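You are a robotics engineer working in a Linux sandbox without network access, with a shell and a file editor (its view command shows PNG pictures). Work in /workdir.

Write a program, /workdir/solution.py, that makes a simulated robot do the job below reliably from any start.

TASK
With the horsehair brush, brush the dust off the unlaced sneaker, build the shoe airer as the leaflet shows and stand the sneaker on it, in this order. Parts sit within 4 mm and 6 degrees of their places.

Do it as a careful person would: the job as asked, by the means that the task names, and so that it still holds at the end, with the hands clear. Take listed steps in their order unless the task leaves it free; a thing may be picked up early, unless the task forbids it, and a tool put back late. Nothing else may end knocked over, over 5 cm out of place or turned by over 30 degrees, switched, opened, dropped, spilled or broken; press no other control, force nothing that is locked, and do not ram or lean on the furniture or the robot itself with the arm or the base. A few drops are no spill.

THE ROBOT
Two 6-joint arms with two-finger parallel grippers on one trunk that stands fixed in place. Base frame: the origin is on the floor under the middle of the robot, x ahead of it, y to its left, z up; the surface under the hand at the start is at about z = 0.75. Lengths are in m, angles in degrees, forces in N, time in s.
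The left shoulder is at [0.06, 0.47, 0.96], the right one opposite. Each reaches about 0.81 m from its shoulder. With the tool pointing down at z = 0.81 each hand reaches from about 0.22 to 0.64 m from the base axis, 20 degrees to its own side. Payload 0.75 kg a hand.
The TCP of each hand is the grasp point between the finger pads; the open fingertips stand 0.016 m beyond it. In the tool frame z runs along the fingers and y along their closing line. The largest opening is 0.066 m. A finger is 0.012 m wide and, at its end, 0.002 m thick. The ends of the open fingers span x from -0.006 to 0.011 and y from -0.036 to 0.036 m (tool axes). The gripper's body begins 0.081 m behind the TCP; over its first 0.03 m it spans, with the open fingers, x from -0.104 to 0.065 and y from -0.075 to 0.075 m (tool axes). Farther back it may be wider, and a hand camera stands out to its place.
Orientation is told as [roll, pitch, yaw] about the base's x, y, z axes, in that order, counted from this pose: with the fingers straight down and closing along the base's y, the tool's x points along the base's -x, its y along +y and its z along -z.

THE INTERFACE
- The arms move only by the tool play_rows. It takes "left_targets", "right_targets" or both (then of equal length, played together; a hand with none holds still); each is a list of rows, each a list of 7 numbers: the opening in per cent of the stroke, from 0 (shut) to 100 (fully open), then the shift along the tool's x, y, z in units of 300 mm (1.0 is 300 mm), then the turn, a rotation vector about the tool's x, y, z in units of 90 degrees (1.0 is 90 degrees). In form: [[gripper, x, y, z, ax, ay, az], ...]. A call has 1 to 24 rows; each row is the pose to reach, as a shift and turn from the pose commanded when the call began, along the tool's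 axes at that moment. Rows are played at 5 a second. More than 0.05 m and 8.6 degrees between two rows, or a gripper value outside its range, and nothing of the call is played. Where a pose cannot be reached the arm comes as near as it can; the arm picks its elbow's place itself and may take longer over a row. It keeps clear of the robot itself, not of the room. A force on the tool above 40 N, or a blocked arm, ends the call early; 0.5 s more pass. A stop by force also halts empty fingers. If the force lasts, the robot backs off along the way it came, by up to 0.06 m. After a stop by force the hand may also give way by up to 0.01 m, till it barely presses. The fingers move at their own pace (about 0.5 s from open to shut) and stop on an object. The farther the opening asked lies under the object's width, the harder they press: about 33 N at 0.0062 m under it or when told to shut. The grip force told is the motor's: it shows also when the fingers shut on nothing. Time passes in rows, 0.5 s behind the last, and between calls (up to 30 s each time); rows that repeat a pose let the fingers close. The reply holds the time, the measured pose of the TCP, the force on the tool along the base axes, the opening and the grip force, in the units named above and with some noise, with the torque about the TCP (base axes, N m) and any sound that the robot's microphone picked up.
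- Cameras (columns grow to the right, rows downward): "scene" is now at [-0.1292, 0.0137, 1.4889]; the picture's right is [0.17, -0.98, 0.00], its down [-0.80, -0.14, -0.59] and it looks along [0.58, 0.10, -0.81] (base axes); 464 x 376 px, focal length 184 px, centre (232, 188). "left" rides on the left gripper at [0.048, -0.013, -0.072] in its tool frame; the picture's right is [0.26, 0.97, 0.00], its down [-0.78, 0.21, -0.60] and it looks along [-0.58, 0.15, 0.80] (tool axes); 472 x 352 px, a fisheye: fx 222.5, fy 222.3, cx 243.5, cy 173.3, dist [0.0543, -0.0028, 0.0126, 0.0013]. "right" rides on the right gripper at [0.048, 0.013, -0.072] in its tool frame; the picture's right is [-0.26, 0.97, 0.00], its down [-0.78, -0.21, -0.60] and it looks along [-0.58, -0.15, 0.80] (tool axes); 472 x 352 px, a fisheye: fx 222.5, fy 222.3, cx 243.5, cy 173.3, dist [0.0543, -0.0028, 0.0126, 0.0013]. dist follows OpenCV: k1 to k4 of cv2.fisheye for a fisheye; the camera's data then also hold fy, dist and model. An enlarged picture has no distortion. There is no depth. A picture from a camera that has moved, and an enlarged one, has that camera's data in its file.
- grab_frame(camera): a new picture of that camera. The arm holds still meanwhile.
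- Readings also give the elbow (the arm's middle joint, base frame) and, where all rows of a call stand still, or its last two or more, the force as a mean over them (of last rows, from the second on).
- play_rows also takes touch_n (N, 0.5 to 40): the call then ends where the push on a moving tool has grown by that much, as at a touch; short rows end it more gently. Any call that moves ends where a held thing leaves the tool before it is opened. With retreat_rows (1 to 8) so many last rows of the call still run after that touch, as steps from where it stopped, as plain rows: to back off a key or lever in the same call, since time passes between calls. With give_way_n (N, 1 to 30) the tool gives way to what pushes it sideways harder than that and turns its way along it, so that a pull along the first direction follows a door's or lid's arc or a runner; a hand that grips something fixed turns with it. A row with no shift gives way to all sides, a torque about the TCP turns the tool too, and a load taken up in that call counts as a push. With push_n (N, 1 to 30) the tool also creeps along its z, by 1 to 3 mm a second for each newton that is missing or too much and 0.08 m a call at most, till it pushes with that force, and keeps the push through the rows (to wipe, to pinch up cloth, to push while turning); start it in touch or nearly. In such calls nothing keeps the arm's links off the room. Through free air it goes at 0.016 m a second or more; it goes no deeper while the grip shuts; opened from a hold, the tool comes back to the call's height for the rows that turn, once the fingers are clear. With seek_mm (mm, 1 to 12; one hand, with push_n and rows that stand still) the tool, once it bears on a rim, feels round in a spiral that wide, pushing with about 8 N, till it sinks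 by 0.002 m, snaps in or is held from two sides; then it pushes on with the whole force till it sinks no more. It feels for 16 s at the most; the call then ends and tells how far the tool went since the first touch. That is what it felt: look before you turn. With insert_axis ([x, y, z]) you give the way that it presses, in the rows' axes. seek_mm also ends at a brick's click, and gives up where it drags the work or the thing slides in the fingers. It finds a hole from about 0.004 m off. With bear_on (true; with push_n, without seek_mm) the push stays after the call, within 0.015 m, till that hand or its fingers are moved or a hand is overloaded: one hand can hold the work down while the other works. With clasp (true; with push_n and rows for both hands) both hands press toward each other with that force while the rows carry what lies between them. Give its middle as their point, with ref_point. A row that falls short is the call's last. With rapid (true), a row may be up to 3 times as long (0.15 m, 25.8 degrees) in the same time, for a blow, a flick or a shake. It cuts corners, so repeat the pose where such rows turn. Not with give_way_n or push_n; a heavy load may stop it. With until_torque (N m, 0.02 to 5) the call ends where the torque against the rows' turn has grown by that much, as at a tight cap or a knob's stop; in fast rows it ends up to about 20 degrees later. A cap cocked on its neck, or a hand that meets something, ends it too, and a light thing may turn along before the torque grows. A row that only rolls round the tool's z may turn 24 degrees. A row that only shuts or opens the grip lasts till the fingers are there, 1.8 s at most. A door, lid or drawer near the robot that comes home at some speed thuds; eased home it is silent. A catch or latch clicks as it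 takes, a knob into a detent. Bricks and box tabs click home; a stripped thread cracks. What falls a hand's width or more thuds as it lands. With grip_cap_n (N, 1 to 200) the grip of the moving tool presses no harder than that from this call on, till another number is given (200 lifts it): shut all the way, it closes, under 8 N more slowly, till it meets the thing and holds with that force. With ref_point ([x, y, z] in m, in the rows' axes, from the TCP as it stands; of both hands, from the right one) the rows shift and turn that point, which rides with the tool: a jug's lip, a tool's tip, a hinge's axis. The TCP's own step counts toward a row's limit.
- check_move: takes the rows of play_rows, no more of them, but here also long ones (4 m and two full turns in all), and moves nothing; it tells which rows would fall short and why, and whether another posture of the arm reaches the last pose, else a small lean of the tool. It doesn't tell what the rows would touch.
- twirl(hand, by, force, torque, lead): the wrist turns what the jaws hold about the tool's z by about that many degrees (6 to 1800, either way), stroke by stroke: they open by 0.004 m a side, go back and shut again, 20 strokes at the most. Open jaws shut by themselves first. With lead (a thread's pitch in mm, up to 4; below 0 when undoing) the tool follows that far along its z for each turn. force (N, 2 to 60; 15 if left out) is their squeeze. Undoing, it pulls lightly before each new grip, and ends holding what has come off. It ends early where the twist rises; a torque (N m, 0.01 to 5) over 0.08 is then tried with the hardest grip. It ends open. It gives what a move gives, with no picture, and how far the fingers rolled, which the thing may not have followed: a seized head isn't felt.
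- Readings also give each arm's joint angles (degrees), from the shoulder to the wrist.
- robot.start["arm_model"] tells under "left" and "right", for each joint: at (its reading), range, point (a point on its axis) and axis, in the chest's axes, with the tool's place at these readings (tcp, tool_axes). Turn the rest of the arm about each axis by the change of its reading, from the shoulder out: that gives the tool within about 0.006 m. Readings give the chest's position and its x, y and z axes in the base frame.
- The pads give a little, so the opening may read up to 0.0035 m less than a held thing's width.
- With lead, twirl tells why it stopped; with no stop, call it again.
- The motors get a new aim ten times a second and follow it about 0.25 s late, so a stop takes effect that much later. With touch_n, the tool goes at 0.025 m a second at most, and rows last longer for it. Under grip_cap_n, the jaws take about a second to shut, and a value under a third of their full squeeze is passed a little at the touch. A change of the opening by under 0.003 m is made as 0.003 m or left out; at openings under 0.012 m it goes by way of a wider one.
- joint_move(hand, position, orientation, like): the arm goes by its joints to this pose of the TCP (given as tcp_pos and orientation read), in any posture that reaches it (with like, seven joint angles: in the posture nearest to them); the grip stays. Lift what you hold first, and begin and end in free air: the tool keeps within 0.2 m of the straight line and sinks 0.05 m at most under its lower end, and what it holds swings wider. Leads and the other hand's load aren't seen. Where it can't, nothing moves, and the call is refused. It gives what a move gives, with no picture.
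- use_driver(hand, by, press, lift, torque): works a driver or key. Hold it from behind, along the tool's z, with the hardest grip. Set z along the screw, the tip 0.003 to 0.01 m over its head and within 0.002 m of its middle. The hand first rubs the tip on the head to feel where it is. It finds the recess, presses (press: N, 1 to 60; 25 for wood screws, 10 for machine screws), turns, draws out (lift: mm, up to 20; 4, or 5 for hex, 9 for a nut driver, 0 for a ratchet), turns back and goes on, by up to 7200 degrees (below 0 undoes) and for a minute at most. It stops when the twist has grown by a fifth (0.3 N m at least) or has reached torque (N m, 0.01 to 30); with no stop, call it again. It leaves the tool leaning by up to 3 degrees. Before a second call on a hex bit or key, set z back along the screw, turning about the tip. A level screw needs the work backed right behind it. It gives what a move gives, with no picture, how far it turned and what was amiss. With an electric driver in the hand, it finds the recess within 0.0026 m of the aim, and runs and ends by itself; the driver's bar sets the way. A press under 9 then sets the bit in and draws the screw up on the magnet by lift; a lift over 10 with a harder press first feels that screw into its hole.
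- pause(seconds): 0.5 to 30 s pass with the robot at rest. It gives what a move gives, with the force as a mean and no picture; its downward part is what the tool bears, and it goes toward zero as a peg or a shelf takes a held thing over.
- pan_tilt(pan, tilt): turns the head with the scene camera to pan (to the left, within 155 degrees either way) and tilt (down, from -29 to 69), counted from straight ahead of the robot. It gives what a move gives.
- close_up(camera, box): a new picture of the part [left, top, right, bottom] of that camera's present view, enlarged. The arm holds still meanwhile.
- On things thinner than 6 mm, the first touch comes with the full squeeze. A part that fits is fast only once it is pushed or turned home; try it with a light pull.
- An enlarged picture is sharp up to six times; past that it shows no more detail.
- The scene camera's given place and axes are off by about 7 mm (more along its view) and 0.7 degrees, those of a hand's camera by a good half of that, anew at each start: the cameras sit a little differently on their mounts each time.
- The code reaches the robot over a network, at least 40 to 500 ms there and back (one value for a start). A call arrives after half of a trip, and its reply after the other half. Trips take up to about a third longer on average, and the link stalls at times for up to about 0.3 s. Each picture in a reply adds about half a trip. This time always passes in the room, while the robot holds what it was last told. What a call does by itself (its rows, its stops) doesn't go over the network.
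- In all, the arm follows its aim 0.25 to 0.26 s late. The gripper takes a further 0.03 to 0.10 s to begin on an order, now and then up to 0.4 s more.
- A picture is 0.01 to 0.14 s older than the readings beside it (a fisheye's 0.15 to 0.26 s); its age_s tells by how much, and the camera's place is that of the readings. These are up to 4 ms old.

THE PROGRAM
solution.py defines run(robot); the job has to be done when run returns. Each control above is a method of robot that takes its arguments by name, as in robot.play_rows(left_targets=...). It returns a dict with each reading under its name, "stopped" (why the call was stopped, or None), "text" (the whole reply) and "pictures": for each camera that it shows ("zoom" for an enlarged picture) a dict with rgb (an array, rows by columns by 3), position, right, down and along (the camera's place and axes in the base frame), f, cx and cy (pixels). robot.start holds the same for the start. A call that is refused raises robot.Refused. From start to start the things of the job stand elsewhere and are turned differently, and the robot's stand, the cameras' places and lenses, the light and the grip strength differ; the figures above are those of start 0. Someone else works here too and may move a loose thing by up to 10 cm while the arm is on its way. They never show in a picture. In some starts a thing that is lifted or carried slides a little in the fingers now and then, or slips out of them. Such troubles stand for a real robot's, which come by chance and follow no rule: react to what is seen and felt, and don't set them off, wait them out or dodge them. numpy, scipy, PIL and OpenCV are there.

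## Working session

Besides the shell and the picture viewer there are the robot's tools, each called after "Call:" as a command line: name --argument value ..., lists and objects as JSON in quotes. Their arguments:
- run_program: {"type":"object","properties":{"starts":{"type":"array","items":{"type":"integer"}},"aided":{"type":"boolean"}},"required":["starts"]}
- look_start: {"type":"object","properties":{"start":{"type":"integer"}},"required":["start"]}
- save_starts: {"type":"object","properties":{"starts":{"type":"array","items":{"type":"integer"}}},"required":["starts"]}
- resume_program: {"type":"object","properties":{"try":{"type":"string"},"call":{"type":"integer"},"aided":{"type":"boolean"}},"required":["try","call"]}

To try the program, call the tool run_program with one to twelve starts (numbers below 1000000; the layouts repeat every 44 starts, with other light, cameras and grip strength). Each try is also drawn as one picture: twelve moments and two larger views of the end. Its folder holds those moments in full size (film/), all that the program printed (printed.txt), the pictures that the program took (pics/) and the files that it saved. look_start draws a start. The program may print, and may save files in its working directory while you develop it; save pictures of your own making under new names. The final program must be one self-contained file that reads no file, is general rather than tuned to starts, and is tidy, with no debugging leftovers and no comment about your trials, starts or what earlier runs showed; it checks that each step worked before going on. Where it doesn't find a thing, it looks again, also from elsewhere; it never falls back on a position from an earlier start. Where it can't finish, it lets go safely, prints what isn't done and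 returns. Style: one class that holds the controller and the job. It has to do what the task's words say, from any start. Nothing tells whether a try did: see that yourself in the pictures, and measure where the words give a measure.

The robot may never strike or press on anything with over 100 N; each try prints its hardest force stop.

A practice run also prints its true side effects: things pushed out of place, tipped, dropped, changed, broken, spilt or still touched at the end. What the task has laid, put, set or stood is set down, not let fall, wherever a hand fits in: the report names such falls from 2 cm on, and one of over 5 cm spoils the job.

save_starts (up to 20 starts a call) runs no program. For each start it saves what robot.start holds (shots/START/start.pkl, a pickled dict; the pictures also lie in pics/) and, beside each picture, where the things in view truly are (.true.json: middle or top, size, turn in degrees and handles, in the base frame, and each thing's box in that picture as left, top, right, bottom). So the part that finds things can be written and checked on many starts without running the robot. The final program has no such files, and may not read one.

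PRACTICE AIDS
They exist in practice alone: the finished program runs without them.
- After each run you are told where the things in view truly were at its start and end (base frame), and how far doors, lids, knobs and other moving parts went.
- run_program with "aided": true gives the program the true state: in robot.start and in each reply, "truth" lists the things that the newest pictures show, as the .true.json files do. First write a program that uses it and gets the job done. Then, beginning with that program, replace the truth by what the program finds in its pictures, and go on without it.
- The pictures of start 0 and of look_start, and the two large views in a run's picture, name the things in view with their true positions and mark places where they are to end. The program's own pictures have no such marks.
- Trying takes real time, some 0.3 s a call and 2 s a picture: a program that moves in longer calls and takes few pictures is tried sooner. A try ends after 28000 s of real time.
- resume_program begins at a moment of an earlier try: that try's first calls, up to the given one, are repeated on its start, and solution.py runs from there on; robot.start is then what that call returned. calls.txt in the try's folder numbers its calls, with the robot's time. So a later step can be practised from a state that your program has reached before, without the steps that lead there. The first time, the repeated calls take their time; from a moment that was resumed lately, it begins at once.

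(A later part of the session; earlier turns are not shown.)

Call:
run_program --starts '[64,47,50,45]' --aided true

```text
start 64: the program ran to its end; ended at 609 s after 347 calls; force stops 0; side effects: none; picture: runs/033_start64/film.png
truly, at the start (base frame, m): horsehair brush middle [0.45, -0.084, 0.771], turned -101.0 degrees; unlaced sneaker middle [0.492, 0.133, 0.814], turned -87.0 degrees; notched airer side middle [0.215, 0.31, 0.794], turned -90.0 degrees; notched airer side middle [0.315, 0.31, 0.794], turned -90.0 degrees; heel stop middle [0.265, -0.35, 0.777], turned -90.0 degrees; airer slat middle [0.265, -0.307, 0.763], turned -90.0 degrees; airer slat middle [0.265, -0.264, 0.763], turned -90.0 degrees; airer slat middle [0.265, -0.221, 0.763], turned -90.0 degrees; airer slat middle [0.265, -0.178, 0.763], turned -90.0 degrees; airer slat middle [0.265, -0.135, 0.763], turned -90.0 degrees; airer foot middle [0.265, 0.035, 0.765], turned -90.0 degrees; airer parts board middle [0.265, 0.035, 0.759], turned -90.0 degrees; shoe stacker middle [0.541, -0.245, 0.824], turned -92.0 degrees; laced sneaker middle [0.532, -0.243, 0.805], turned 6.0 degrees; small spray bottle trigger middle [0.425, -0.565, 0.93], turned to -0.0 degrees (shut 0.0, open 20.0); tin lid middle [0.48, -0.435, 0.767], turned -80.0 degrees
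truly, at the end (base frame, m): horsehair brush middle [0.45, -0.084, 0.771], turned -101.0 degrees; unlaced sneaker middle [0.267, 0.01, 0.894], turned -90.0 degrees; notched airer side middle [0.208, 0.035, 0.798], turned -90.0 degrees; notched airer side middle [0.324, 0.035, 0.798], turned -90.0 degrees; heel stop middle [0.266, 0.145, 0.816], turned -90.0 degrees; airer slat middle [0.265, -0.075, 0.833], turned -90.0 degrees; airer slat middle [0.267, -0.031, 0.827], turned -90.0 degrees; airer slat middle [0.268, 0.013, 0.821], turned -90.0 degrees; airer slat middle [0.267, 0.057, 0.814], turned -90.0 degrees; airer slat middle [0.268, 0.101, 0.808], turned -90.0 degrees; small spray bottle trigger middle [0.425, -0.565, 0.93], turned to -0.0 degrees (shut 0.0, open 20.0); leaflet middle [0.286, -0.591, 0.883], turned -90.0 degrees; small spray bottle middle [0.455, -0.56, 0.862], turned 10.0 degrees; shoe dryer switch middle [0.549, -0.735, 0.845], turned to -8.0 degrees (shut -8.0, open 8.0); tin lid middle [0.48, -0.435, 0.767], turned -80.0 degrees; shoe dryer lid middle [0.712, -0.645, 0.922], turned to -0.0 degrees (shut 0.0, open 97.0)
truly, parts that move: small spray bottle trigger turns from 0 (shut) to 20 (open) degrees: -0 at the start, -0 to -0 on the way, -0 at the end; shoe dryer switch turns from -8 (shut) to 8 (open) degrees: -8 at the start, -8 to -8 on the way, -8 at the end; shoe dryer lid turns from 0 (shut) to 97 (open) degrees: -0 at the start, -0 to -0 on the way, -0 at the end
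done 608.4

start 47: the program ran to its end; ended at 761 s after 514 calls; force stops 0; side effects: none; picture: runs/033_start47/film.png
truly, at the start (base frame, m): horsehair brush middle [0.49, -0.107, 0.771], turned -72.0 degrees; unlaced sneaker middle [0.524, 0.118, 0.814], turned -86.0 degrees; notched airer side middle [0.265, 0.26, 0.794], turned -90.0 degrees; notched airer side middle [0.365, 0.26, 0.794], turned -90.0 degrees; heel stop middle [0.315, -0.4, 0.777], turned -90.0 degrees; airer slat middle [0.315, -0.357, 0.763], turned -90.0 degrees; airer slat middle [0.304, -0.314, 0.763], turned -94.0 degrees; airer slat middle [0.315, -0.271, 0.763], turned -90.0 degrees; airer slat middle [0.315, -0.228, 0.763], turned -90.0 degrees; airer slat middle [0.315, -0.185, 0.763], turned -90.0 degrees; airer foot middle [0.315, -0.015, 0.765], turned -90.0 degrees; airer parts board middle [0.315, -0.015, 0.759], turned -90.0 degrees; small spray bottle trigger middle [0.475, -0.615, 0.93], turned to -0.0 degrees (shut 0.0, open 20.0); shoe stacker middle [0.591, -0.295, 0.824], turned -92.0 degrees; tin lid middle [0.53, -0.485, 0.767], turned -80.0 degrees; small spray bottle middle [0.505, -0.61, 0.862], turned 10.0 degrees
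truly, at the end (base frame, m): horsehair brush middle [0.489, -0.107, 0.771], turned -73.0 degrees; unlaced sneaker middle [0.524, 0.118, 0.814], turned -86.0 degrees; notched airer side middle [0.257, -0.016, 0.798], turned -90.0 degrees; notched airer side middle [0.374, -0.016, 0.798], turned -90.0 degrees; heel stop middle [0.317, 0.094, 0.816], turned -90.0 degrees; airer slat middle [0.315, -0.357, 0.763], turned -90.0 degrees; airer slat middle [0.304, -0.314, 0.763], turned -94.0 degrees; airer slat middle [0.318, -0.038, 0.821], turned 75.0 degrees; airer slat middle [0.318, 0.006, 0.814], turned -90.0 degrees; airer slat middle [0.318, 0.05, 0.808], turned -90.0 degrees; laced sneaker middle [0.582, -0.293, 0.805], turned 6.0 degrees; shoe stacker middle [0.591, -0.295, 0.824], turned -92.0 degrees; tin lid middle [0.53, -0.485, 0.767], turned -80.0 degrees; polish tin middle [0.53, -0.485, 0.759], turned -80.0 degrees; airer foot middle [0.316, -0.015, 0.765], turned -90.0 degrees; airer parts board middle [0.315, -0.015, 0.759], turned -90.0 degrees
truly, parts that move: small spray bottle trigger turns from 0 (shut) to 20 (open) degrees: -0 at the start, -0 to -0 on the way, -0 at the end
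too many troubles

start 50: the program ran to its end; ended at 698 s after 393 calls; force stops 0; side effects: none; picture: runs/033_start50/film.png
truly, at the start (base frame, m): horsehair brush middle [0.481, -0.094, 0.771], turned -87.0 degrees; unlaced sneaker middle [0.555, 0.139, 0.814], turned -74.0 degrees; notched airer side middle [0.265, 0.31, 0.794], turned -90.0 degrees; notched airer side middle [0.365, 0.31, 0.794], turned -90.0 degrees; heel stop middle [0.315, -0.35, 0.777], turned -90.0 degrees; airer slat middle [0.315, -0.307, 0.763], turned -90.0 degrees; airer slat middle [0.315, -0.264, 0.763], turned -90.0 degrees; airer slat middle [0.315, -0.221, 0.763], turned -90.0 degrees; airer slat middle [0.315, -0.178, 0.763], turned -90.0 degrees; airer slat middle [0.315, -0.135, 0.763], turned -90.0 degrees; airer foot middle [0.315, 0.035, 0.765], turned -90.0 degrees; airer parts board middle [0.315, 0.035, 0.759], turned -90.0 degrees; shoe stacker middle [0.591, -0.245, 0.824], turned -92.0 degrees; laced sneaker middle [0.582, -0.243, 0.805], turned 6.0 degrees; tin lid middle [0.53, -0.435, 0.767], turned -80.0 degrees; polish tin middle [0.53, -0.435, 0.759], turned -80.0 degrees
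truly, at the end (base frame, m): horsehair brush middle [0.481, -0.094, 0.771], turned -87.0 degrees; unlaced sneaker middle [0.555, 0.139, 0.814], turned -74.0 degrees; notched airer side middle [0.258, 0.045, 0.798], turned -90.0 degrees; notched airer side middle [0.374, 0.046, 0.798], turned -90.0 degrees; heel stop middle [0.317, -0.101, 0.773], turned -90.0 degrees; airer slat middle [0.315, -0.307, 0.763], turned -90.0 degrees; airer slat middle [0.315, -0.264, 0.763], turned -90.0 degrees; airer slat middle [0.315, -0.221, 0.763], turned -90.0 degrees; airer slat middle [0.315, -0.178, 0.763], turned -90.0 degrees; airer slat middle [0.315, -0.138, 0.763], turned -90.0 degrees; small spray bottle trigger middle [0.475, -0.565, 0.93], turned to -0.0 degrees (shut 0.0, open 20.0); leaflet middle [0.31, -0.59, 0.883], turned -90.0 degrees; small spray bottle middle [0.505, -0.56, 0.862], turned 10.0 degrees; tin lid middle [0.53, -0.435, 0.767], turned -80.0 degrees; shoe dryer switch middle [0.599, -0.735, 0.845], turned to -8.0 degrees (shut -8.0, open 8.0); polish tin middle [0.53, -0.435, 0.759], turned -80.0 degrees
truly, parts that move: small spray bottle trigger turns from 0 (shut) to 20 (open) degrees: -0 at the start, -0 to -0 on the way, -0 at the end; shoe dryer switch turns from -8 (shut) to 8 (open) degrees: -8 at the start, -8 to -8 on the way, -8 at the end
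the fingers did not close on the heel stop

start 45: the program ran to its end; ended at 301 s after 159 calls; force stops 0; side effects: air side1 is still touched; picture: runs/033_start45/film.png
truly, at the start (base frame, m): horsehair brush middle [0.479, -0.039, 0.771], turned -91.0 degrees; unlaced sneaker middle [0.572, 0.218, 0.814], turned 118.0 degrees; notched airer side middle [0.265, 0.36, 0.794], turned -90.0 degrees; notched airer side middle [0.365, 0.36, 0.794], turned -90.0 degrees; heel stop middle [0.315, -0.3, 0.777], turned -90.0 degrees; airer slat middle [0.315, -0.257, 0.763], turned -90.0 degrees; airer slat middle [0.315, -0.214, 0.763], turned -90.0 degrees; airer slat middle [0.323, -0.18, 0.763], turned -90.0 degrees; airer slat middle [0.315, -0.128, 0.763], turned -90.0 degrees; airer slat middle [0.315, -0.085, 0.763], turned -90.0 degrees; shoe stacker middle [0.591, -0.195, 0.824], turned -92.0 degrees; laced sneaker middle [0.582, -0.193, 0.805], turned 6.0 degrees; airer foot middle [0.315, 0.085, 0.765], turned -90.0 degrees; airer parts board middle [0.315, 0.085, 0.759], turned -90.0 degrees; small spray bottle trigger middle [0.475, -0.515, 0.93], turned to -0.0 degrees (shut 0.0, open 20.0); tin lid middle [0.53, -0.385, 0.767], turned -80.0 degrees
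truly, at the end (base frame, m): horsehair brush middle [0.479, -0.039, 0.771], turned -91.0 degrees; unlaced sneaker middle [0.535, 0.301, 0.814], turned 105.0 degrees; notched airer side middle [0.265, 0.359, 0.794], turned -90.0 degrees; notched airer side middle [0.344, 0.137, 0.814], turned -100.0 degrees; heel stop middle [0.315, -0.301, 0.777], turned -90.0 degrees; airer slat middle [0.315, -0.258, 0.763], turned -90.0 degrees; airer slat middle [0.315, -0.215, 0.763], turned -90.0 degrees; airer slat middle [0.323, -0.181, 0.763], turned -90.0 degrees; airer slat middle [0.315, -0.129, 0.763], turned -90.0 degrees; airer slat middle [0.315, -0.086, 0.763], turned -90.0 degrees; airer parts board middle [0.315, 0.084, 0.759], turned -90.0 degrees; airer foot middle [0.316, 0.08, 0.765], turned -90.0 degrees; small spray bottle trigger middle [0.475, -0.515, 0.93], turned to -0.0 degrees (shut 0.0, open 20.0); leaflet middle [0.31, -0.54, 0.883], turned -90.0 degrees; small spray bottle middle [0.505, -0.51, 0.862], turned 10.0 degrees; shoe dryer switch middle [0.599, -0.685, 0.845], turned to -8.0 degrees (shut -8.0, open 8.0)
truly, parts that move: small spray bottle trigger turns from 0 (shut) to 20 (open) degrees: -0 at the start, -0 to -0 on the way, -0 at the end; shoe dryer switch turns from -8 (shut) to 8 (open) degrees: -8 at the start, -8 to -8 on the way, -8 at the end
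no free way for the left hand
```

```bash
cd /workdir; cat tmp/rs.txt | cut -c1-150; cut -c1-330 tmp/mall.txt; for r in 64 47; do echo == $r; grep -v '  m \|off place' runs/033_start$r/dev.txt | cut -c1-190; done
```

```text
Traceback (most recent call last):
  File "/workdir/tmp/rs.py", line 13, in <module>
    ok=ShoeCare.measure(s,vs,things,loose,arm,*a,**k); r.append((ok,world(things[0]),terr(s,h,things[0])))
  File "/workdir/tmp/offsrc.py", line 1141, in measure
    free.append((arm.tool, np.linalg.cholesky(rates @ doubt @ rates.T)))
                           ~~~~~~~~~~~~~~~~~~^^^^^^^^^^^^^^^^^^^^^^^^^
numpy.linalg.LinAlgError: Matrix is not positive definite
0 brush:R9/lean8 >0,-60 brush:R2 sneak:L13 >220,220 sneak:L15 >220,220 [211s] >0,-60 brush:R3 >193,-97 [57s] side:L1 >58,0 side:L1 >-58,0 heel :R20/lean-30 >0,-66 heel :L1 >0,110 slat:L9/lean-10 >0,66 slat:L7/lean-20 >0,22 slat:R9/lean20 >0,-22 slat:R1 >0,-66 slat:R3/lean-10 >0,-110 [321s] sneak:L9 >0,-34 [33s] cpu 35 pics 157
1 brush:R8/lean8 >0,-60 brush:R2 sneak:L37/lean-28 >220,220 sneak:L13 >220,220 sneak:L15 >190,220 [253s] >152,-124 [25s] side:L1 >58,0 side:L1 >-58,0 heel :R17/lean-24 >0,-66 heel :L1 >0,110 slat:L10/lean-10 >0,66 slat:R6 >0,22 slat:R6/lean-10 >0,-22 slat:R2 >0,-66 slat:R3/lean-10 >0,-110 [315s] sneak:L9 >0,-34 [33s] cpu 23 pics
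2 brush:R11/lean8 >0,-60 brush:R2 sneak:L13 >220,220 sneak:L15 >190,220 [211s] >0,-60 brush:R4 >178,-87 [58s] side:L1 >58,0 side:L1 >-58,0 heel :R17/lean-24 >0,-66 heel :L1 >0,110 slat:R12 >0,-66 slat:L6 >0,66 slat:R7 >0,-66 slat:L1 >0,22 slat:R4 >0,-22 slat:R2 >0,-66 slat:R3/lean-10 >0,-110 [373s] sneak:L9 >0,-34 [33s] cpu 45 p
3 brush:R2 sneak:L13 >220,220 sneak:L15 >220,220 [179s] >175,-92 [24s] side:L1 >58,0 side:L1 >-58,0 heel :R16/lean-30 >0,110 slat:R8 >0,66 slat:R2 >0,22 slat:R2 >0,-22 slat:R2 >0,-66 slat:R3/lean-10 >0,-110 [278s] sneak:L8 >0,-34 [33s] cpu 20 pics 130
4 brush:L9/lean8 >0,-60 brush:R2 sneak:L14 >220,220 sneak:L15 >190,220 [214s] >166,-128 [26s] side:L1 >58,0 side:L1 >-58,0 heel :R17/lean-24 >0,-66 heel :L1 >0,110 slat:L11/lean-10 >0,66 slat:L7/lean-20 >0,22 slat:R4 >0,-22 slat:R2 >0,-66 slat:R3/lean-10 >0,-110 [317s] sneak:L9 >0,-34 [33s] cpu 35 pics 148
5 brush:R2 sneak:L37/lean-28 >220,220 sneak:L13 >220,220 sneak:L15 >220,220 [216s] >187,-120 [24s] side:L1 >58,0 side:L1 >-58,0 heel :R16/lean-24 >0,110 slat:R8 >0,66 slat:R2 >0,22 slat:R2 >0,-22 slat:R2 >0,-66 slat:R3/lean-10 >0,-110 [277s] sneak:L8 >0,-34 [33s] cpu 19 pics 136
6 brush:R1 sneak:L13 >220,220 sneak:L15 >220,220 [175s] >166,-129 [24s] side:L1 >58,0 side:L1 >-58,0 heel :R17/lean-24 >0,22 heel :L1 >0,110 slat:R12 >0,-22 slat:L6 >0,66 slat:R3 >0,22 slat:R2 >0,-22 slat:R2 >0,-66 slat:R3/lean-10 >0,-110 [337s] sneak:L8 >0,-34 [33s] cpu 37 pics 148
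7 brush:R7/lean8 >0,-60 brush:R1 sneak:L17/lean-14 >220,220 sneak:L15 >190,220 [200s] >171,-117 [24s] side:L2 >58,0 side:L1 >-58,0 heel :R17/lean-24 >0,22 heel :L1 >0,110 slat:R11/lean10 >0,66 slat:R2 >0,22 slat:R2 >0,-22 slat:R2 >0,-66 slat:R3/lean-10 >0,-110 [309s] sneak:L9 >0,-34 [33s] cpu 32 pics 148
8 brush:R3/lean8 sneak:L13 >220,220 sneak:L15 >220,220 [181s] >181,-104 [25s] side:L1 >58,0 side:L1 >-58,0 heel :R17/lean-24 >0,22 heel :L1 >0,110 slat:R12 >0,-22 slat:L6 >0,66 slat:R3 >0,22 slat:R2 >0,-22 slat:R2 >0,-66 slat:R3/lean-10 >0,-110 [340s] sneak:L8 >0,-34 [33s] cpu 33 pics 148
9 brush:R2/lean8 sneak:L34/lean-21 >220,220 sneak:L13 >220,220 sneak:L15 >220,220 [215s] >195,-131 [24s] side:L1 >58,0 side:L1 >-58,0 heel :R17/lean-24 >0,22 heel :L1 >0,110 slat:R12 >0,-22 slat:L6 >0,66 slat:R2 >0,22 slat:R7/lean-20 >0,-22 slat:R2 >0,-66 slat:R3/lean-10 >0,-110 [343s] sneak:L8 >0,-34 [33s] cpu 34 pics 154
10 brush:R2/lean8 sneak:L23/lean-28 >220,220 sneak:L15 >220,220 [186s] >161,-119 [23s] side:L1 >58,0 side:L1 >-58,0 heel :R17/lean-24 >0,22 heel :L1 >0,110 slat:R12 >0,-22 slat:L6 >0,66 slat:R3 >0,22 slat:R2 >0,-22 slat:R2 >0,-66 slat:R3/lean-10 >0,-110 [341s] sneak:L8 >0,-34 [33s] cpu 35 pics 148
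11 brush:L10 >0,-60 brush:R3 sneak:L13 >220,220 sneak:L15 >190,220 [211s] >0,-60 brush:L3 >170,-130 [63s] side:L1 >58,0 side:L1 >-58,0 heel :R18/lean-24 >0,-110 heel :L1 >0,110 slat:L7 >0,66 slat:L2 >0,22 slat:L2/lean-10 >0,-22 slat:L4/lean-10 >0,-66 slat:R5/lean-10 >0,-110 [318s] sneak:L9 >0,-34 [33s] cpu 34 pics 157
12 brush:L8 >0,-60 brush:R3 sneak:L14 >220,220 sneak:L15 >190,220 [214s] >0,-60 brush:L1 >190,-65 [59s] side:L1 >58,0 side:L1 >-58,0 heel :L16/lean-30 >0,110 slat:L7 >0,66 slat:L2 >0,22 slat:L2/lean-10 >0,-22 slat:L4/lean-10 >0,-66 slat:R4/lean-10 >0,-110 [288s] sneak:L9 >0,-34 [33s] cpu 30 pics 148
13 brush:R9/lean8 >0,-60 brush:R2 sneak:L13 >220,220 sneak:L15 >220,220 [208s] >0,-60 brush:R3 >193,-114 [56s] side:L1 >58,0 side:L1 >-58,0 heel :R17/lean-24 >0,-66 heel :L1 >0,110 slat:L15/lean20 >0,66 slat:L6/lean-20 >0,22 slat:R4 >0,-22 slat:R2 >0,-66 slat:R3/lean-10 >0,-110 [316s] sneak:L9 >0,-34 [33s] cpu 49 pics 157
14 brush:R11/lean8 >0,-60 brush:R2 sneak:L15 >220,220 sneak:L15 >190,220 [215s] >0,-60 brush:R5 >167,-109 [59s] side:L1 >58,0 side:L1 >-58,0 heel :R17/lean-24 >0,-66 heel :L1 >0,110 slat:R11 >0,-66 slat:L6 >0,66 slat:R10 >0,-66 slat:L1 >0,22 slat:R5 >0,-22 slat:R2 >0,-66 slat:R3/lean-10 >0,-110 [379s] sneak:L9 >0,-34 [33s] cpu 5
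15 brush:R8/lean8 >0,-60 brush:R1 sneak:L13 >220,220 sneak:L15 >190,220 [209s] >180,-133 [24s] side:L1 >58,0 side:L1 >-58,0 heel :R17/lean-24 >0,-22 heel :L1 >0,110 slat:L10/lean-10 >0,66 slat:R7 >0,22 slat:R3 >0,-22 slat:R2 >0,-66 slat:R3/lean-10 >0,-110 [317s] sneak:L9 >0,-34 [33s] cpu 34 pics 148
16 brush:L10/lean8 >0,-60 brush:R2 sneak:L13 >220,220 sneak:L15 >190,220 [210s] >0,-60 brush:L4 >194,-72 [57s] side:L1 >58,0 side:L1 >-58,0 heel :R17/lean-24 >0,-66 heel :L1 >0,110 slat:L11/lean-10 >0,66 slat:L9/lean-20 >0,22 slat:R4 >0,-22 slat:R3 >0,-66 slat:R2/lean-10 >0,-110 [317s] sneak:L9 >0,-34 [33s] cpu 43 pics 157
17 brush:L15/lean16 >0,-60 brush:R2 sneak:L20/lean-21 >220,220 sneak:L15 >190,220 [223s] >0,-60 brush:L8 >172,-102 [57s] side:L1 >58,0 side:L1 >-58,0 heel :R17/lean-24 >0,-66 heel :L1 >0,110 slat:R13 >0,-66 slat:L6 >0,66 slat:R8 >0,-66 slat:L2 >0,22 slat:R6/lean-10 >0,-22 slat:R3 >0,-66 slat:R3/lean-10 >0,-110 [382s] sneak:L9 >0
18 brush:R3/lean-8 sneak:L13 >220,220 sneak:L15 >190,220 [180s] >180,-131 [24s] side:L1 >58,0 side:L1 >-58,0 heel :R17/lean-24 >0,-22 heel :L1 >0,110 slat:L9/lean-10 >0,66 slat:R7 >0,22 slat:R3 >0,-22 slat:R2 >0,-66 slat:R3/lean-10 >0,-110 [316s] sneak:L9 >0,-34 [33s] cpu 21 pics 139
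19 brush:R14/lean-22 >0,-60 brush:R2 sneak:L15 >220,220 sneak:L15 >190,220 [220s] >0,-60 brush:R8 >175,-118 [55s] side:L1 >58,0 side:L1 >-58,0 heel :R18/lean-24 >0,-22 heel :L1 >0,110 slat:R13 >0,-22 slat:L6 >0,66 slat:R6 >0,22 slat:R3 >0,-22 slat:R2 >0,-66 slat:R3/lean-10 >0,-110 [350s] sneak:L9 >0,-34 [34s] cpu 44 pics 166
20 brush:R1 sneak:L13 >220,220 sneak:L15 >220,220 [173s] >185,-119 [24s] side:L1 >58,0 side:L12 >-58,0 heel :R18/lean-24 >0,22 heel :L1 >0,110 slat:L11/lean-10 >0,66 slat:R2 >0,22 slat:R2 >0,-22 slat:R2 >0,-66 slat:R3/lean-10 >0,-110 [318s] sneak:L8 >0,-34 [33s] cpu 42 pics 139
21 brush:L9 >0,-60 brush:R3 sneak:L13 >220,220 sneak:L15 >190,220 [209s] >0,-60 brush:L2 >191,-116 [58s] side:L1 >58,0 side:L1 >-58,0 heel :L16/lean-30 >0,110 slat:L10/lean10 >0,66 slat:L1 >0,22 slat:L4/lean-10 >0,-22 slat:R7/lean-10 >0,-66 slat:R9/lean-20 >0,-110 [301s] sneak:L9 >0,-34 [33s] cpu 60 pics 148
22 brush:R4 sneak:L14 >220,220 sneak:L15 >190,220 [179s] >193,-52 [27s] side:L1 >58,0 side:L1 >-58,0 heel :R17/lean-24 >0,-66 heel :L1 >0,110 slat:L10/lean-10 >0,66 slat:L7/lean-20 >0,22 slat:R4 >0,-22 slat:R2 >0,-66 slat:R3/lean-10 >0,-110 [316s] sneak:L9 >0,-34 [33s] cpu 28 pics 139
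23 brush:R2 sneak:L13 >220,220 sneak:L15 >220,220 [175s] >183,-119 [24s] side:L1 >58,0 side:L0 >-58,0 heel :R17/lean-30 >0,110 slat:R8 >0,66 slat:R2 >0,22 slat:R2 >0,-22 slat:R2 >0,-66 slat:R3/lean-10 >0,-110 [277s] sneak:L8 >0,-34 [33s] cpu 25 pics 130
== 64
#0 CHECKPOINT prepare
#21 FIND slat
#22 FOUND (267 -172 756.0 y-0.3)up[0. 0. 1.] (266 -258 756.0 y-0.3)up[0. 0. 1.] (266 -301 756.0 y-0.4)up[0. 0. 1.] (266 -214 756.0 y-0.4)up[0. 0. 1.] (267 -128 756.0 y-0.1)up[0. 0. 1.] 2s
#22 FIND heel stop
#23 FOUND (266 -345 756.0 y-0.6)up[0. 0. 1.] 2s
#23 FIND brush
#24 FOUND (453 -78 750.0 y79.2)up[0. 0. 1.] 1s
#24 FIND sneaker
#25 FOUND (498 137 749.0 y-86.5)up[0. 0. 1.] 2s
#46 CHECKPOINT build_airer
#48 PICK side left cost 0.8 grasp [ -0.  -4.  52.   0.   0. -90.] lean 0 t=92
#57  picked w=7.0
#57 PUT side left (58 -0 4.0 y-0.0)
#73 RELEASED side off [ 0.3 -0.2  0.   0.   0.   0.1] misplaced [0.6 0.2 0. ] TRUE(59 -1 798 y-90 t0) err(-0.7 0.5 0.9) t=135
#74 PICK side left cost 9.6 grasp [ -0.  -7.  63.   0.   0. -90.] lean 0 t=135
#83  picked w=7.3
#83 PUT side left (-58 -0 4.0 y0.0)
#99 RELEASED side off [-0.3 -0.3  0.   0.   0.   0. ] misplaced [0.3 0.3 0. ] TRUE(-57 0 798 y-90 t0) err(-1.3 -0.1 0.9) t=178
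#100 PICK heel stop right cost 20.7 grasp [  1.   0.  39.   0. -10.   0.] lean -30 t=178
#109  picked w=14.0
#109 PUT heel stop right (0 22 50.4 y0.0)
#138 RELEASED heel stop off [2.8 0.8 0.  0.  0.  0.4] misplaced [2.8 1.3 0. ] TRUE(4 22 828 y-90 t0) err(-1.2 0.5 -0.6) t=239
#138 PICK heel stop left cost 1.0 grasp [ 4.  0. 38.  0.  0.  0.] lean 0 t=239
#147  picked w=14.0
#147 PUT heel stop left (0 110 38.3 y0.0)
#163 RELEASED heel stop off [-0.2  0.6  0.   0.   0.   0.3] misplaced [0.3 0.9 0. ] TRUE(1 110 816 y-90 t0) err(-1.2 0.3 -0.8) t=278
#164 PICK slat right cost 10.9 grasp [ 4.  0. 21.  0.  0.  0.] lean 0 t=278
#173  picked w=14.0
#173 PUT slat right (0 22 50.4 y0.0)
#189 RELEASED slat off [1.1 0.8 0.  0.  0.  0. ] misplaced [1.1 0.8 0. ] TRUE(2 23 814 y-90 t0) err(-0.8 -0.5 -0.1) t=344
#189 PICK slat left cost 5.1 grasp [ 4.  0. 21.  0.  0.  0.] lean 0 t=344
#198  picked w=14.0
#198 PUT slat left (0 66 44.4 y0.0)
#214 RELEASED slat off [0.6 0.2 0.  0.  0.  0. ] misplaced [0.6 0.2 0. ] TRUE(2 66 808 y-90 t0) err(-1.2 -0.1 -0.2) t=386
#215 PICK slat right cost 2.1 grasp [ 4.  0. 21.  0.  0.  0.] lean 0 t=386
#224  picked w=14.0
#224 PUT slat right (0 22 50.4 y0.0)
#240 RELEASED slat off [0.1 0.7 0.  0.  0.  0. ] misplaced [0.1 0.7 0. ] TRUE(1 22 814 y-90 t0) err(-0.8 0.4 -0.1) t=428
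#241 PICK slat right cost 2.0 grasp [ 4.  0. 21.  0.  0.  0.] lean 0 t=428
#250  picked w=14.0
#250 PUT slat right (-0 -22 56.5 y0.0)
#266 RELEASED slat off [0.8 1.  0.  0.  0.  0. ] misplaced [0.8 1.  0. ] TRUE(1 -21 821 y-90 t0) err(-0.3 -0.3 -1.1) t=470
#267 PICK slat right cost 1.9 grasp [ 4.  0. 21.  0.  0.  0.] lean 0 t=470
#276  picked w=14.0
#276 PUT slat right (0 -66 62.6 y0.0)
#292 RELEASED slat off [ 0.3  0.6  0.   0.   0.  -0.3] misplaced [0.4 1.  0. ] TRUE(0 -65 827 y-90 t0) err(-0.0 -0.6 -1.0) t=510
#293 PICK slat right cost 2.9 grasp [ 4.  0. 21.  0.  0.  0.] lean -10 t=510
#302  picked w=14.0
#302 PUT slat right (0 -110 68.6 y0.0)
#318 RELEASED slat off [-1.3  0.5  0.   0.   0.   0.1] misplaced [1.3 0.7 0. ] TRUE(-1 -109 833 y-90 t0) err(-0.8 -0.8 -0.9) t=550
#324 CHECKPOINT stand_sneaker
#325 PICK sneaker left cost 8.4 grasp [-78.  36.  78.   8.   1.   8.] lean 0 t=550
#334  picked w=7.6
#334 PUT sneaker left (0 -34 72.9 y-90.0)
#347 RELEASED sneaker off [ 2.6  0.3  0.   0.   0.  -0.3] misplaced [2.9 0.9 0. ] TRUE(1 -25 894 y-90 t8) err(-0.3 -1.2 -3.0) t=608
#347 CHECKPOINT end
== 47
#0 CHECKPOINT prepare
#21 FIND slat
#22 FOUND (310 -231 756.0 y0.0)up[0. 0. 1.] (310 -360 756.0 y0.2)up[0. 0. 1.] (299 -317 756.0 y-3.7)up[0. 0. 1.] (310 -274 756.0 y0.0)up[0. 0. 1.] (310 -188 756.0 y0.2)up[0. 0. 1.] 2s
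#22 FIND heel stop
#23 FOUND (310 -404 756.0 y0.0)up[0. 0. 1.] 2s
#23 FIND brush
#24 FOUND (484 -109 750.0 y-71.7)up[0. 0. 1.] 1s
#24 FIND sneaker
#25 FOUND (520 114 749.0 y-85.1)up[0. 0. 1.] 2s
#46 CHECKPOINT b1
#47 PICK brush right cost 0.6 grasp [ -4.   0.  36.   0.  -0. 180.] lean 0 t=81
#58  picked w=38.9
#60 DROP brush (309 -43 816.4 y-42.5)
#63 TROUBLE RuntimeError('dropped') drop<f t=113
#63 CHECKPOINT t1
#63 RECOVER
#65 FIND brush
#77 FOUND (302 -38 782.5 y-67.1)up[0.89 0.38 0.26]TRUE(12 -12 786 y-69 t79) err(-1.0 -0.3 1.9) 13s
#89 PICK brush right cost 1.3 grasp [  28.  -12.   21.    0. -127.  127.] lean 0 t=154
#99  picked w=42.2
#107 PICK brush left cost 2.3 grasp [-25.   0.  37.   0. -10.   0.] lean 0 t=187
#120  picked w=39.3
#123 PUT brush left (0 -60 4.0 y-90.0)
#140 RELEASED brush off [-1.6  1.7  0.   0.   0.   0.7] misplaced [1.8 2.4 0. ] TRUE(2 -60 781 y-89 t0) err(-0.1 1.6 -0.2) t=235
#140 PICK brush right cost 1.4 grasp [ -43.    0.   36.    5.   -0. -180.] lean 0 t=235
#149  picked w=38.9
#153 CHECKPOINT b2
#153 DROP brush (268 -338 892.7 y-125.8)
#156 TROUBLE RuntimeError('dropped') drop<f t=260
#156 CHECKPOINT t2
#156 RECOVER
#157 FIND brush
#158 FOUND (325 -305 788.3 y-87.9)up[-1.   -0.04  0.07]TRUE(-8 -287 791 y-89 t86) err(3.0 -0.1 -1.3) 5s
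#170 PICK brush right cost 2.3 grasp [ -36.   12.   21.    0. -127. -127.] lean 0 t=264
#179  picked w=42.9
#187 PICK brush left cost 2.0 grasp [30.  0. 36.  0.  0.  0.] lean 0 t=296
#200  picked w=38.9
#203 PUT brush left (0 60 4.0 y-90.0)
#219 RELEASED brush off [ 0.3 -3.2  0.   0.   0.   0. ] misplaced [0.3 3.2 0. ] TRUE(-3 60 781 y-90 t0) err(-0.4 -0.3 -0.2) t=344
#219 PICK brush right cost 2.7 grasp [41.  0. 36.  0. -3.  0.] lean 0 t=344
#228  picked w=38.9
#233 CHECKPOINT b3
#234 DROP brush (459 -99 851.2 y54.4)
#237 TROUBLE RuntimeError('dropped') drop<f t=377
#237 CHECKPOINT t3
#237 RECOVER
#238 FIND brush
#239 FOUND (490 -109 750.0 y18.4)up[0. 0. 1.]TRUE(181 -91 771 y18 t0) err(0.0 0.1 -0.2) 5s
#251 PICK brush right cost 2.3 grasp [  1.   0.  37.   0. -10.   0.] lean 0 t=382
#260  picked w=38.9
#260 PUT brush right (175 -92 -6.0 y-72.5)
#276 RELEASED brush off [-0.3 -0.9 -0.   0.  -0.  -0.1] misplaced [0.3 1.  0. ] TRUE(174 -92 771 y-73 t0) err(0.4 0.9 -0.2) t=427
#276 CHECKPOINT build_airer
#278 PICK side left cost 1.0 grasp [ -0.  -1.  53.  -8.  -8. -90.] lean 0 t=427
#287  picked w=7.3
#287 PUT side left (58 0 4.0 y-0.0)
#303 RELEASED side off [ 1.  -0.3  0.   0.   0.   0.1] misplaced [1.2 0.3 0. ] TRUE(59 0 798 y-90 t0) err(0.0 -0.2 0.9) t=465
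#304 PICK side left cost 0.5 grasp [ -0.  -4.  52.   0.   0. -90.] lean 0 t=465
#313  picked w=7.3
#313 PUT side left (-58 0 4.0 y-0.0)
#329 RELEASED side off [-0.  -0.5  0.   0.   0.   0.2] misplaced [0.6 0.5 0. ] TRUE(-58 0 798 y-90 t0) err(-0.0 -0.5 0.9) t=503
#330 PICK heel stop right cost 16.1 grasp [-15.   0.  40.   0. -20.   0.] lean -30 t=503
#339  picked w=14.2
#339 PUT heel stop right (0 110 38.3 y0.1)
#357 RELEASED heel stop off [ 1.8  0.7  0.   0.   0.  -0.2] misplaced [1.8 1.  0. ] TRUE(3 111 816 y-91 t0) err(-1.1 -0.7 -0.8) t=550
#358 PICK slat right cost 6.6 grasp [-9.  0. 21.  0.  0.  0.] lean 0 t=550
#367  picked w=13.9
#367 PUT slat right (0 66 44.4 y0.1)
#408 RELEASED slat off [ 3.5 -0.1  0.   0.   0.  -0.1] misplaced [3.5 0.3 0. ] TRUE(4 65 808 y-90 t0) err(-0.5 0.5 -0.2) t=611
#409 PICK slat left cost 6.7 grasp [ 4.  0. 21.  0.  0.  0.] lean 10 t=611
#418  picked w=13.9
#418 PUT slat left (0 66 44.4 y0.1)
#434 RELEASED slat off [ 1.6 -0.1  0.   0.   0.  -0.1] misplaced [1.6 0.3 0. ] TRUE(1 65 808 y-90 t0) err(0.4 0.5 -0.2) t=650
#435 PICK slat right cost 9.3 grasp [ 4.  0. 21.  0.  0.  0.] lean -20 t=650
#444  picked w=13.9
#444 PUT slat right (0 22 50.4 y0.1)
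#460 RELEASED slat off [ 4.5 -0.2  0.   0.   0.  -0. ] misplaced [4.5 0.2 0. ] TRUE(4 21 814 y-90 t0) err(0.5 0.4 -0.1) t=686
#461 PICK slat right cost 1.7 grasp [ 4.  0. 21.  0.  0.  0.] lean 0 t=686
#470  picked w=13.9
#470 PUT slat right (0 22 50.4 y0.1)
#486 RELEASED slat off [ 1.9 -0.2  0.   0.   0.   0. ] misplaced [1.9 0.2 0. ] TRUE(1 21 814 y-90 t0) err(0.9 0.4 -0.1) t=722
#487 PICK slat right cost 1.3 grasp [ 4.  0. 21.  0.  0.  0.] lean 0 t=722
#496  picked w=13.9
#496 PUT slat right (-0 -22 56.5 y0.1)
#512 RELEASED slat off [2.6 0.5 0.  0.  0.  0.1] misplaced [2.6 0.7 0. ] TRUE(2 -23 821 y75 t90) err(0.6 1.1 -1.1) t=756
#513 PICK slat right cost 1.9 grasp [ 4.  0. 21.  0.  0.  0.] lean 0 t=756
#514 CHECKPOINT end
```

```bash
cd /workdir && for r in 50 45; do echo == $r; grep -v '  m \|off place\|CHECKP' runs/033_start$r/dev.txt | cut -c1-190; done
```

```text
== 50
#21 FIND slat
#22 FOUND (314 -178 756.0 y-0.2)up[0. 0. 1.] (314 -306 756.0 y-0.2)up[0. 0. 1.] (315 -134 756.0 y-0.2)up[0. 0. 1.] (314 -264 756.0 y-0.2)up[0. 0. 1.] (314 -220 756.0 y-0.3)up[0. 0. 1.] 2s
#22 FIND heel stop
#23 FOUND (314 -350 756.0 y-0.4)up[0. 0. 1.] 2s
#23 FIND brush
#24 FOUND (480 -93 750.0 y-87.6)up[0. 0. 1.] 1s
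#24 FIND sneaker
#25 FOUND (558 137 749.0 y-73.7)up[0. 0. 1.] 2s
#46 PICK side left cost 0.9 grasp [ -0.  -4.  52.   0.   0. -90.] lean 0 t=90
#55  picked w=7.1
#55 PUT side left (58 0 4.0 y0.0)
#71 RELEASED side off [ 1.2 -0.3  0.   0.   0.   0.2] misplaced [1.6 0.3 0. ] TRUE(59 -1 798 y-90 t0) err(0.2 0.4 0.9) t=132
#72 PICK side left cost 0.7 grasp [ -0.  -4.  52.   0.   0. -90.] lean 0 t=132
#81  picked w=7.1
#81 PUT side left (-58 0 4.0 y-0.0)
#97 RELEASED side off [ 0.6 -0.4  0.   0.   0.   0.1] misplaced [0.8 0.5 0. ] TRUE(-57 -1 798 y-90 t0) err(-0.4 0.9 0.9) t=174
#98 PICK heel stop right cost 11.9 grasp [-25.   0.  39.   0. -10.   0.] lean -24 t=174
#107  picked w=14.0
#108 DROP heel stop (316 -130 839.1 y-0.7)
#111 TROUBLE RuntimeError('dropped') drop<f t=202
#111 RECOVER
#112 FIND heel stop
#113 FOUND (300 -118 756.0 y0.7)up[0. 0. 1.]TRUE(1 -143 776 y-90 t39) err(-16.3 -9.8 0.9) 7s
#125 PICK heel stop left cost 8.6 grasp [   6.    0.   38.   16.   -0. -179.] lean -15 t=206
#130 TROUBLE RuntimeError('the heel stop is not where it was') watch<pick<pick<carry<bring<install<<lambda><f t=235
#130 RECOVER
#139 FIND slat
#187 PICK heel stop left cost 8.6 grasp [ 4.  0. 38.  0.  0.  0.] lean -24 t=385
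#194 TROUBLE RuntimeError("a pose is out of the left hand's reach") go<pick<pick<carry<bring<install<<lambda><f t=402
#194 RECOVER
#207 PICK heel stop right cost 8.8 grasp [17.  0. 38.  0.  0.  0.] lean 0 t=410
#218 TROUBLE RuntimeError('the fingers did not close on the heel stop') pick<pick<carry<bring<install<<lambda><f t=441
#218 RECOVER
#228 FIND heel stop
#229 FOUND (301 -132 756.0 y0.3)up[0. 0. 1.]TRUE(2 -136 773 y-90 t58) err(-17.3 -41.2 3.9) 7s
#230 PICK heel stop left cost 6.9 grasp [ 14.   0.  39.   0. -10.   0.] lean -15 t=441
#243 TROUBLE RuntimeError('the fingers did not close on the heel stop') pick<pick<carry<bring<install<<lambda><f t=484
#243 RECOVER
#254 PICK heel stop left cost 8.0 grasp [ 24.   0.  40.   0. -20.   0.] lean -15 t=484
#267 TROUBLE RuntimeError('the fingers did not close on the heel stop') pick<pick<carry<bring<install<<lambda><f t=518
#267 RECOVER
#278 PICK heel stop left cost 9.5 grasp [  19.    0.   38.   16.   -0. -179.] lean -24 t=518
#283 TROUBLE RuntimeError('the heel stop is not where it was') watch<pick<pick<carry<bring<install<<lambda><f t=538
#283 RECOVER
#297 PICK heel stop left cost 9.8 grasp [-6.  0. 38.  0. 10.  0.] lean -24 t=552
#301 TROUBLE RuntimeError('the heel stop is not where it was') watch<pick<pick<carry<bring<install<<lambda><f t=566
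#301 RECOVER
#314 PICK heel stop left cost 10.0 grasp [ 24.   0.  40.   0. -20.   0.] lean -15 t=575
#327 TROUBLE RuntimeError('the fingers did not close on the heel stop') pick<pick<carry<bring<install<<lambda><f t=609
#327 RECOVER
#338 PICK heel stop right cost 6.4 grasp [ 7.  0. 38.  0. 10.  0.] lean 0 t=609
#349 TROUBLE RuntimeError('the fingers did not close on the heel stop') pick<pick<carry<bring<install<<lambda><f t=638
#349 RECOVER
#360 PICK heel stop right cost 6.7 grasp [20.  0. 38.  0. 10.  0.] lean 0 t=638
#371 TROUBLE RuntimeError('the fingers did not close on the heel stop') pick<pick<carry<bring<install<<lambda><f t=668
#371 RECOVER
#382 PICK heel stop right cost 7.0 grasp [30.  0. 38.  0.  0.  0.] lean 0 t=668
#393 TROUBLE RuntimeError('the fingers did not close on the heel stop') pick<pick<carry<bring<install<<lambda><f t=698
== 45
#21 FIND slat
#22 FOUND (313 -127 756.0 y-0.0)up[0. 0. 1.] (313 -84 756.0 y0.1)up[0. 0. 1.] (321 -179 756.0 y-0.4)up[0. 0. 1.] (313 -256 756.0 y-0.1)up[0. 0. 1.] (313 -213 756.0 y-0.0)up[0. 0. 1.] 2s
#22 FIND heel stop
#23 FOUND (313 -299 756.0 y-0.2)up[0. 0. 1.] 2s
#23 FIND brush
#24 FOUND (477 -37 750.0 y89.1)up[0. 0. 1.] 1s
#24 FIND sneaker
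#25 FOUND (573 223 749.0 y118.4)up[0. 0. 1.] 2s
#48 PICK sneaker left cost 18.3 grasp [-78.  36.  78.   8.   1.   8.] lean -28 t=85
#59  picked w=7.3
#64 DROP sneaker (335 85 820.9 y122.7)
#67 TROUBLE RuntimeError('dropped') drop<f t=138
#67 RECOVER
#70 FIND sneaker
#71 FOUND (323 78 773.0 y114.9)up[0. 0. 1.]TRUE(9 -11 838 y115 t0) err(0.8 1.0 -2.5) 5s
#83 PICK sneaker left cost 8.4 grasp [-86. -35.  78.   1.  13. 171.] lean 0 t=151
#92  picked w=7.3
#92 PUT sneaker left (220 220 -6.0 y105.0)
#105 RELEASED sneaker off [-1.  -1.6  0.   0.   0.   0.1] misplaced [1.1 1.9 0. ] TRUE(220 216 814 y105 t0) err(1.8 1.6 -1.5) t=197
#106 PICK side left cost 0.6 grasp [ -0.  -4.  52.   0.   0. -90.] lean 0 t=197
#115  picked w=7.0
#116 DROP side (328 148 828.5 y0.1)
#119 TROUBLE RuntimeError('dropped') drop<f t=220
#119 RECOVER
#120 FIND side
#121 FOUND (328 148 771.1 y5.5)up[ 0.98 -0.01  0.2 ]TRUE(51 61 778 y-91 t79) err(1.8 0.3 1.0) 21s
#133 PICK side left cost 1.6 grasp [-18.  87.  24.  64. -77. -77.] lean 0 t=225
#142  picked w=47.9
#148 PICK side right cost 2.8 grasp [ -0. -14.  53.   8.  -8.  90.] lean 0 t=274
#152 TROUBLE RuntimeError('the side is not where it was') watch<pick<pick<carry<hand_over<stand_up<bring<install<<lambda><f t=285
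#152 RECOVER
#154 PUT side left (14 63 16.5 y-0.8)
#159 TROUBLE in recover RuntimeError('no free way for the left hand') travel<let_go<recover
#159 RECOVER
#159 PUT side left (14 63 16.5 y-0.8)
#159 TROUBLE in recover RuntimeError('no free way for the left hand') travel<let_go<recover
#159 RECOVER
#159 PUT side left (14 63 16.5 y-0.8)
#159 TROUBLE in recover RuntimeError('no free way for the left hand') travel<let_go<recover
#159 RECOVER
#159 PUT side left (14 63 16.5 y-0.8)
#159 TROUBLE in recover RuntimeError('no free way for the left hand') travel<let_go<recover
#159 RECOVER
#159 PUT side left (14 63 16.5 y-0.8)
#159 TROUBLE in recover RuntimeError('no free way for the left hand') travel<let_go<recover
#159 RECOVER
#159 PUT side left (14 63 16.5 y-0.8)
#159 TROUBLE in recover RuntimeError('no free way for the left hand') travel<let_go<recover
#159 RECOVER
#159 PUT side left (14 63 16.5 y-0.8)
#159 TROUBLE in recover RuntimeError('no free way for the left hand') travel<let_go<recover
#159 RECOVER
#159 PUT side left (14 63 16.5 y-0.8)
#159 TROUBLE in recover RuntimeError('no free way for the left hand') travel<let_go<recover
#159 RECOVER
#159 PUT side left (14 63 16.5 y-0.8)
#159 TROUBLE in recover RuntimeError('no free way for the left hand') travel<let_go<recover
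#159 RECOVER
#159 PUT side left (14 63 16.5 y-0.8)
#159 TROUBLE in recover RuntimeError('no free way for the left hand') travel<let_go<recover
```

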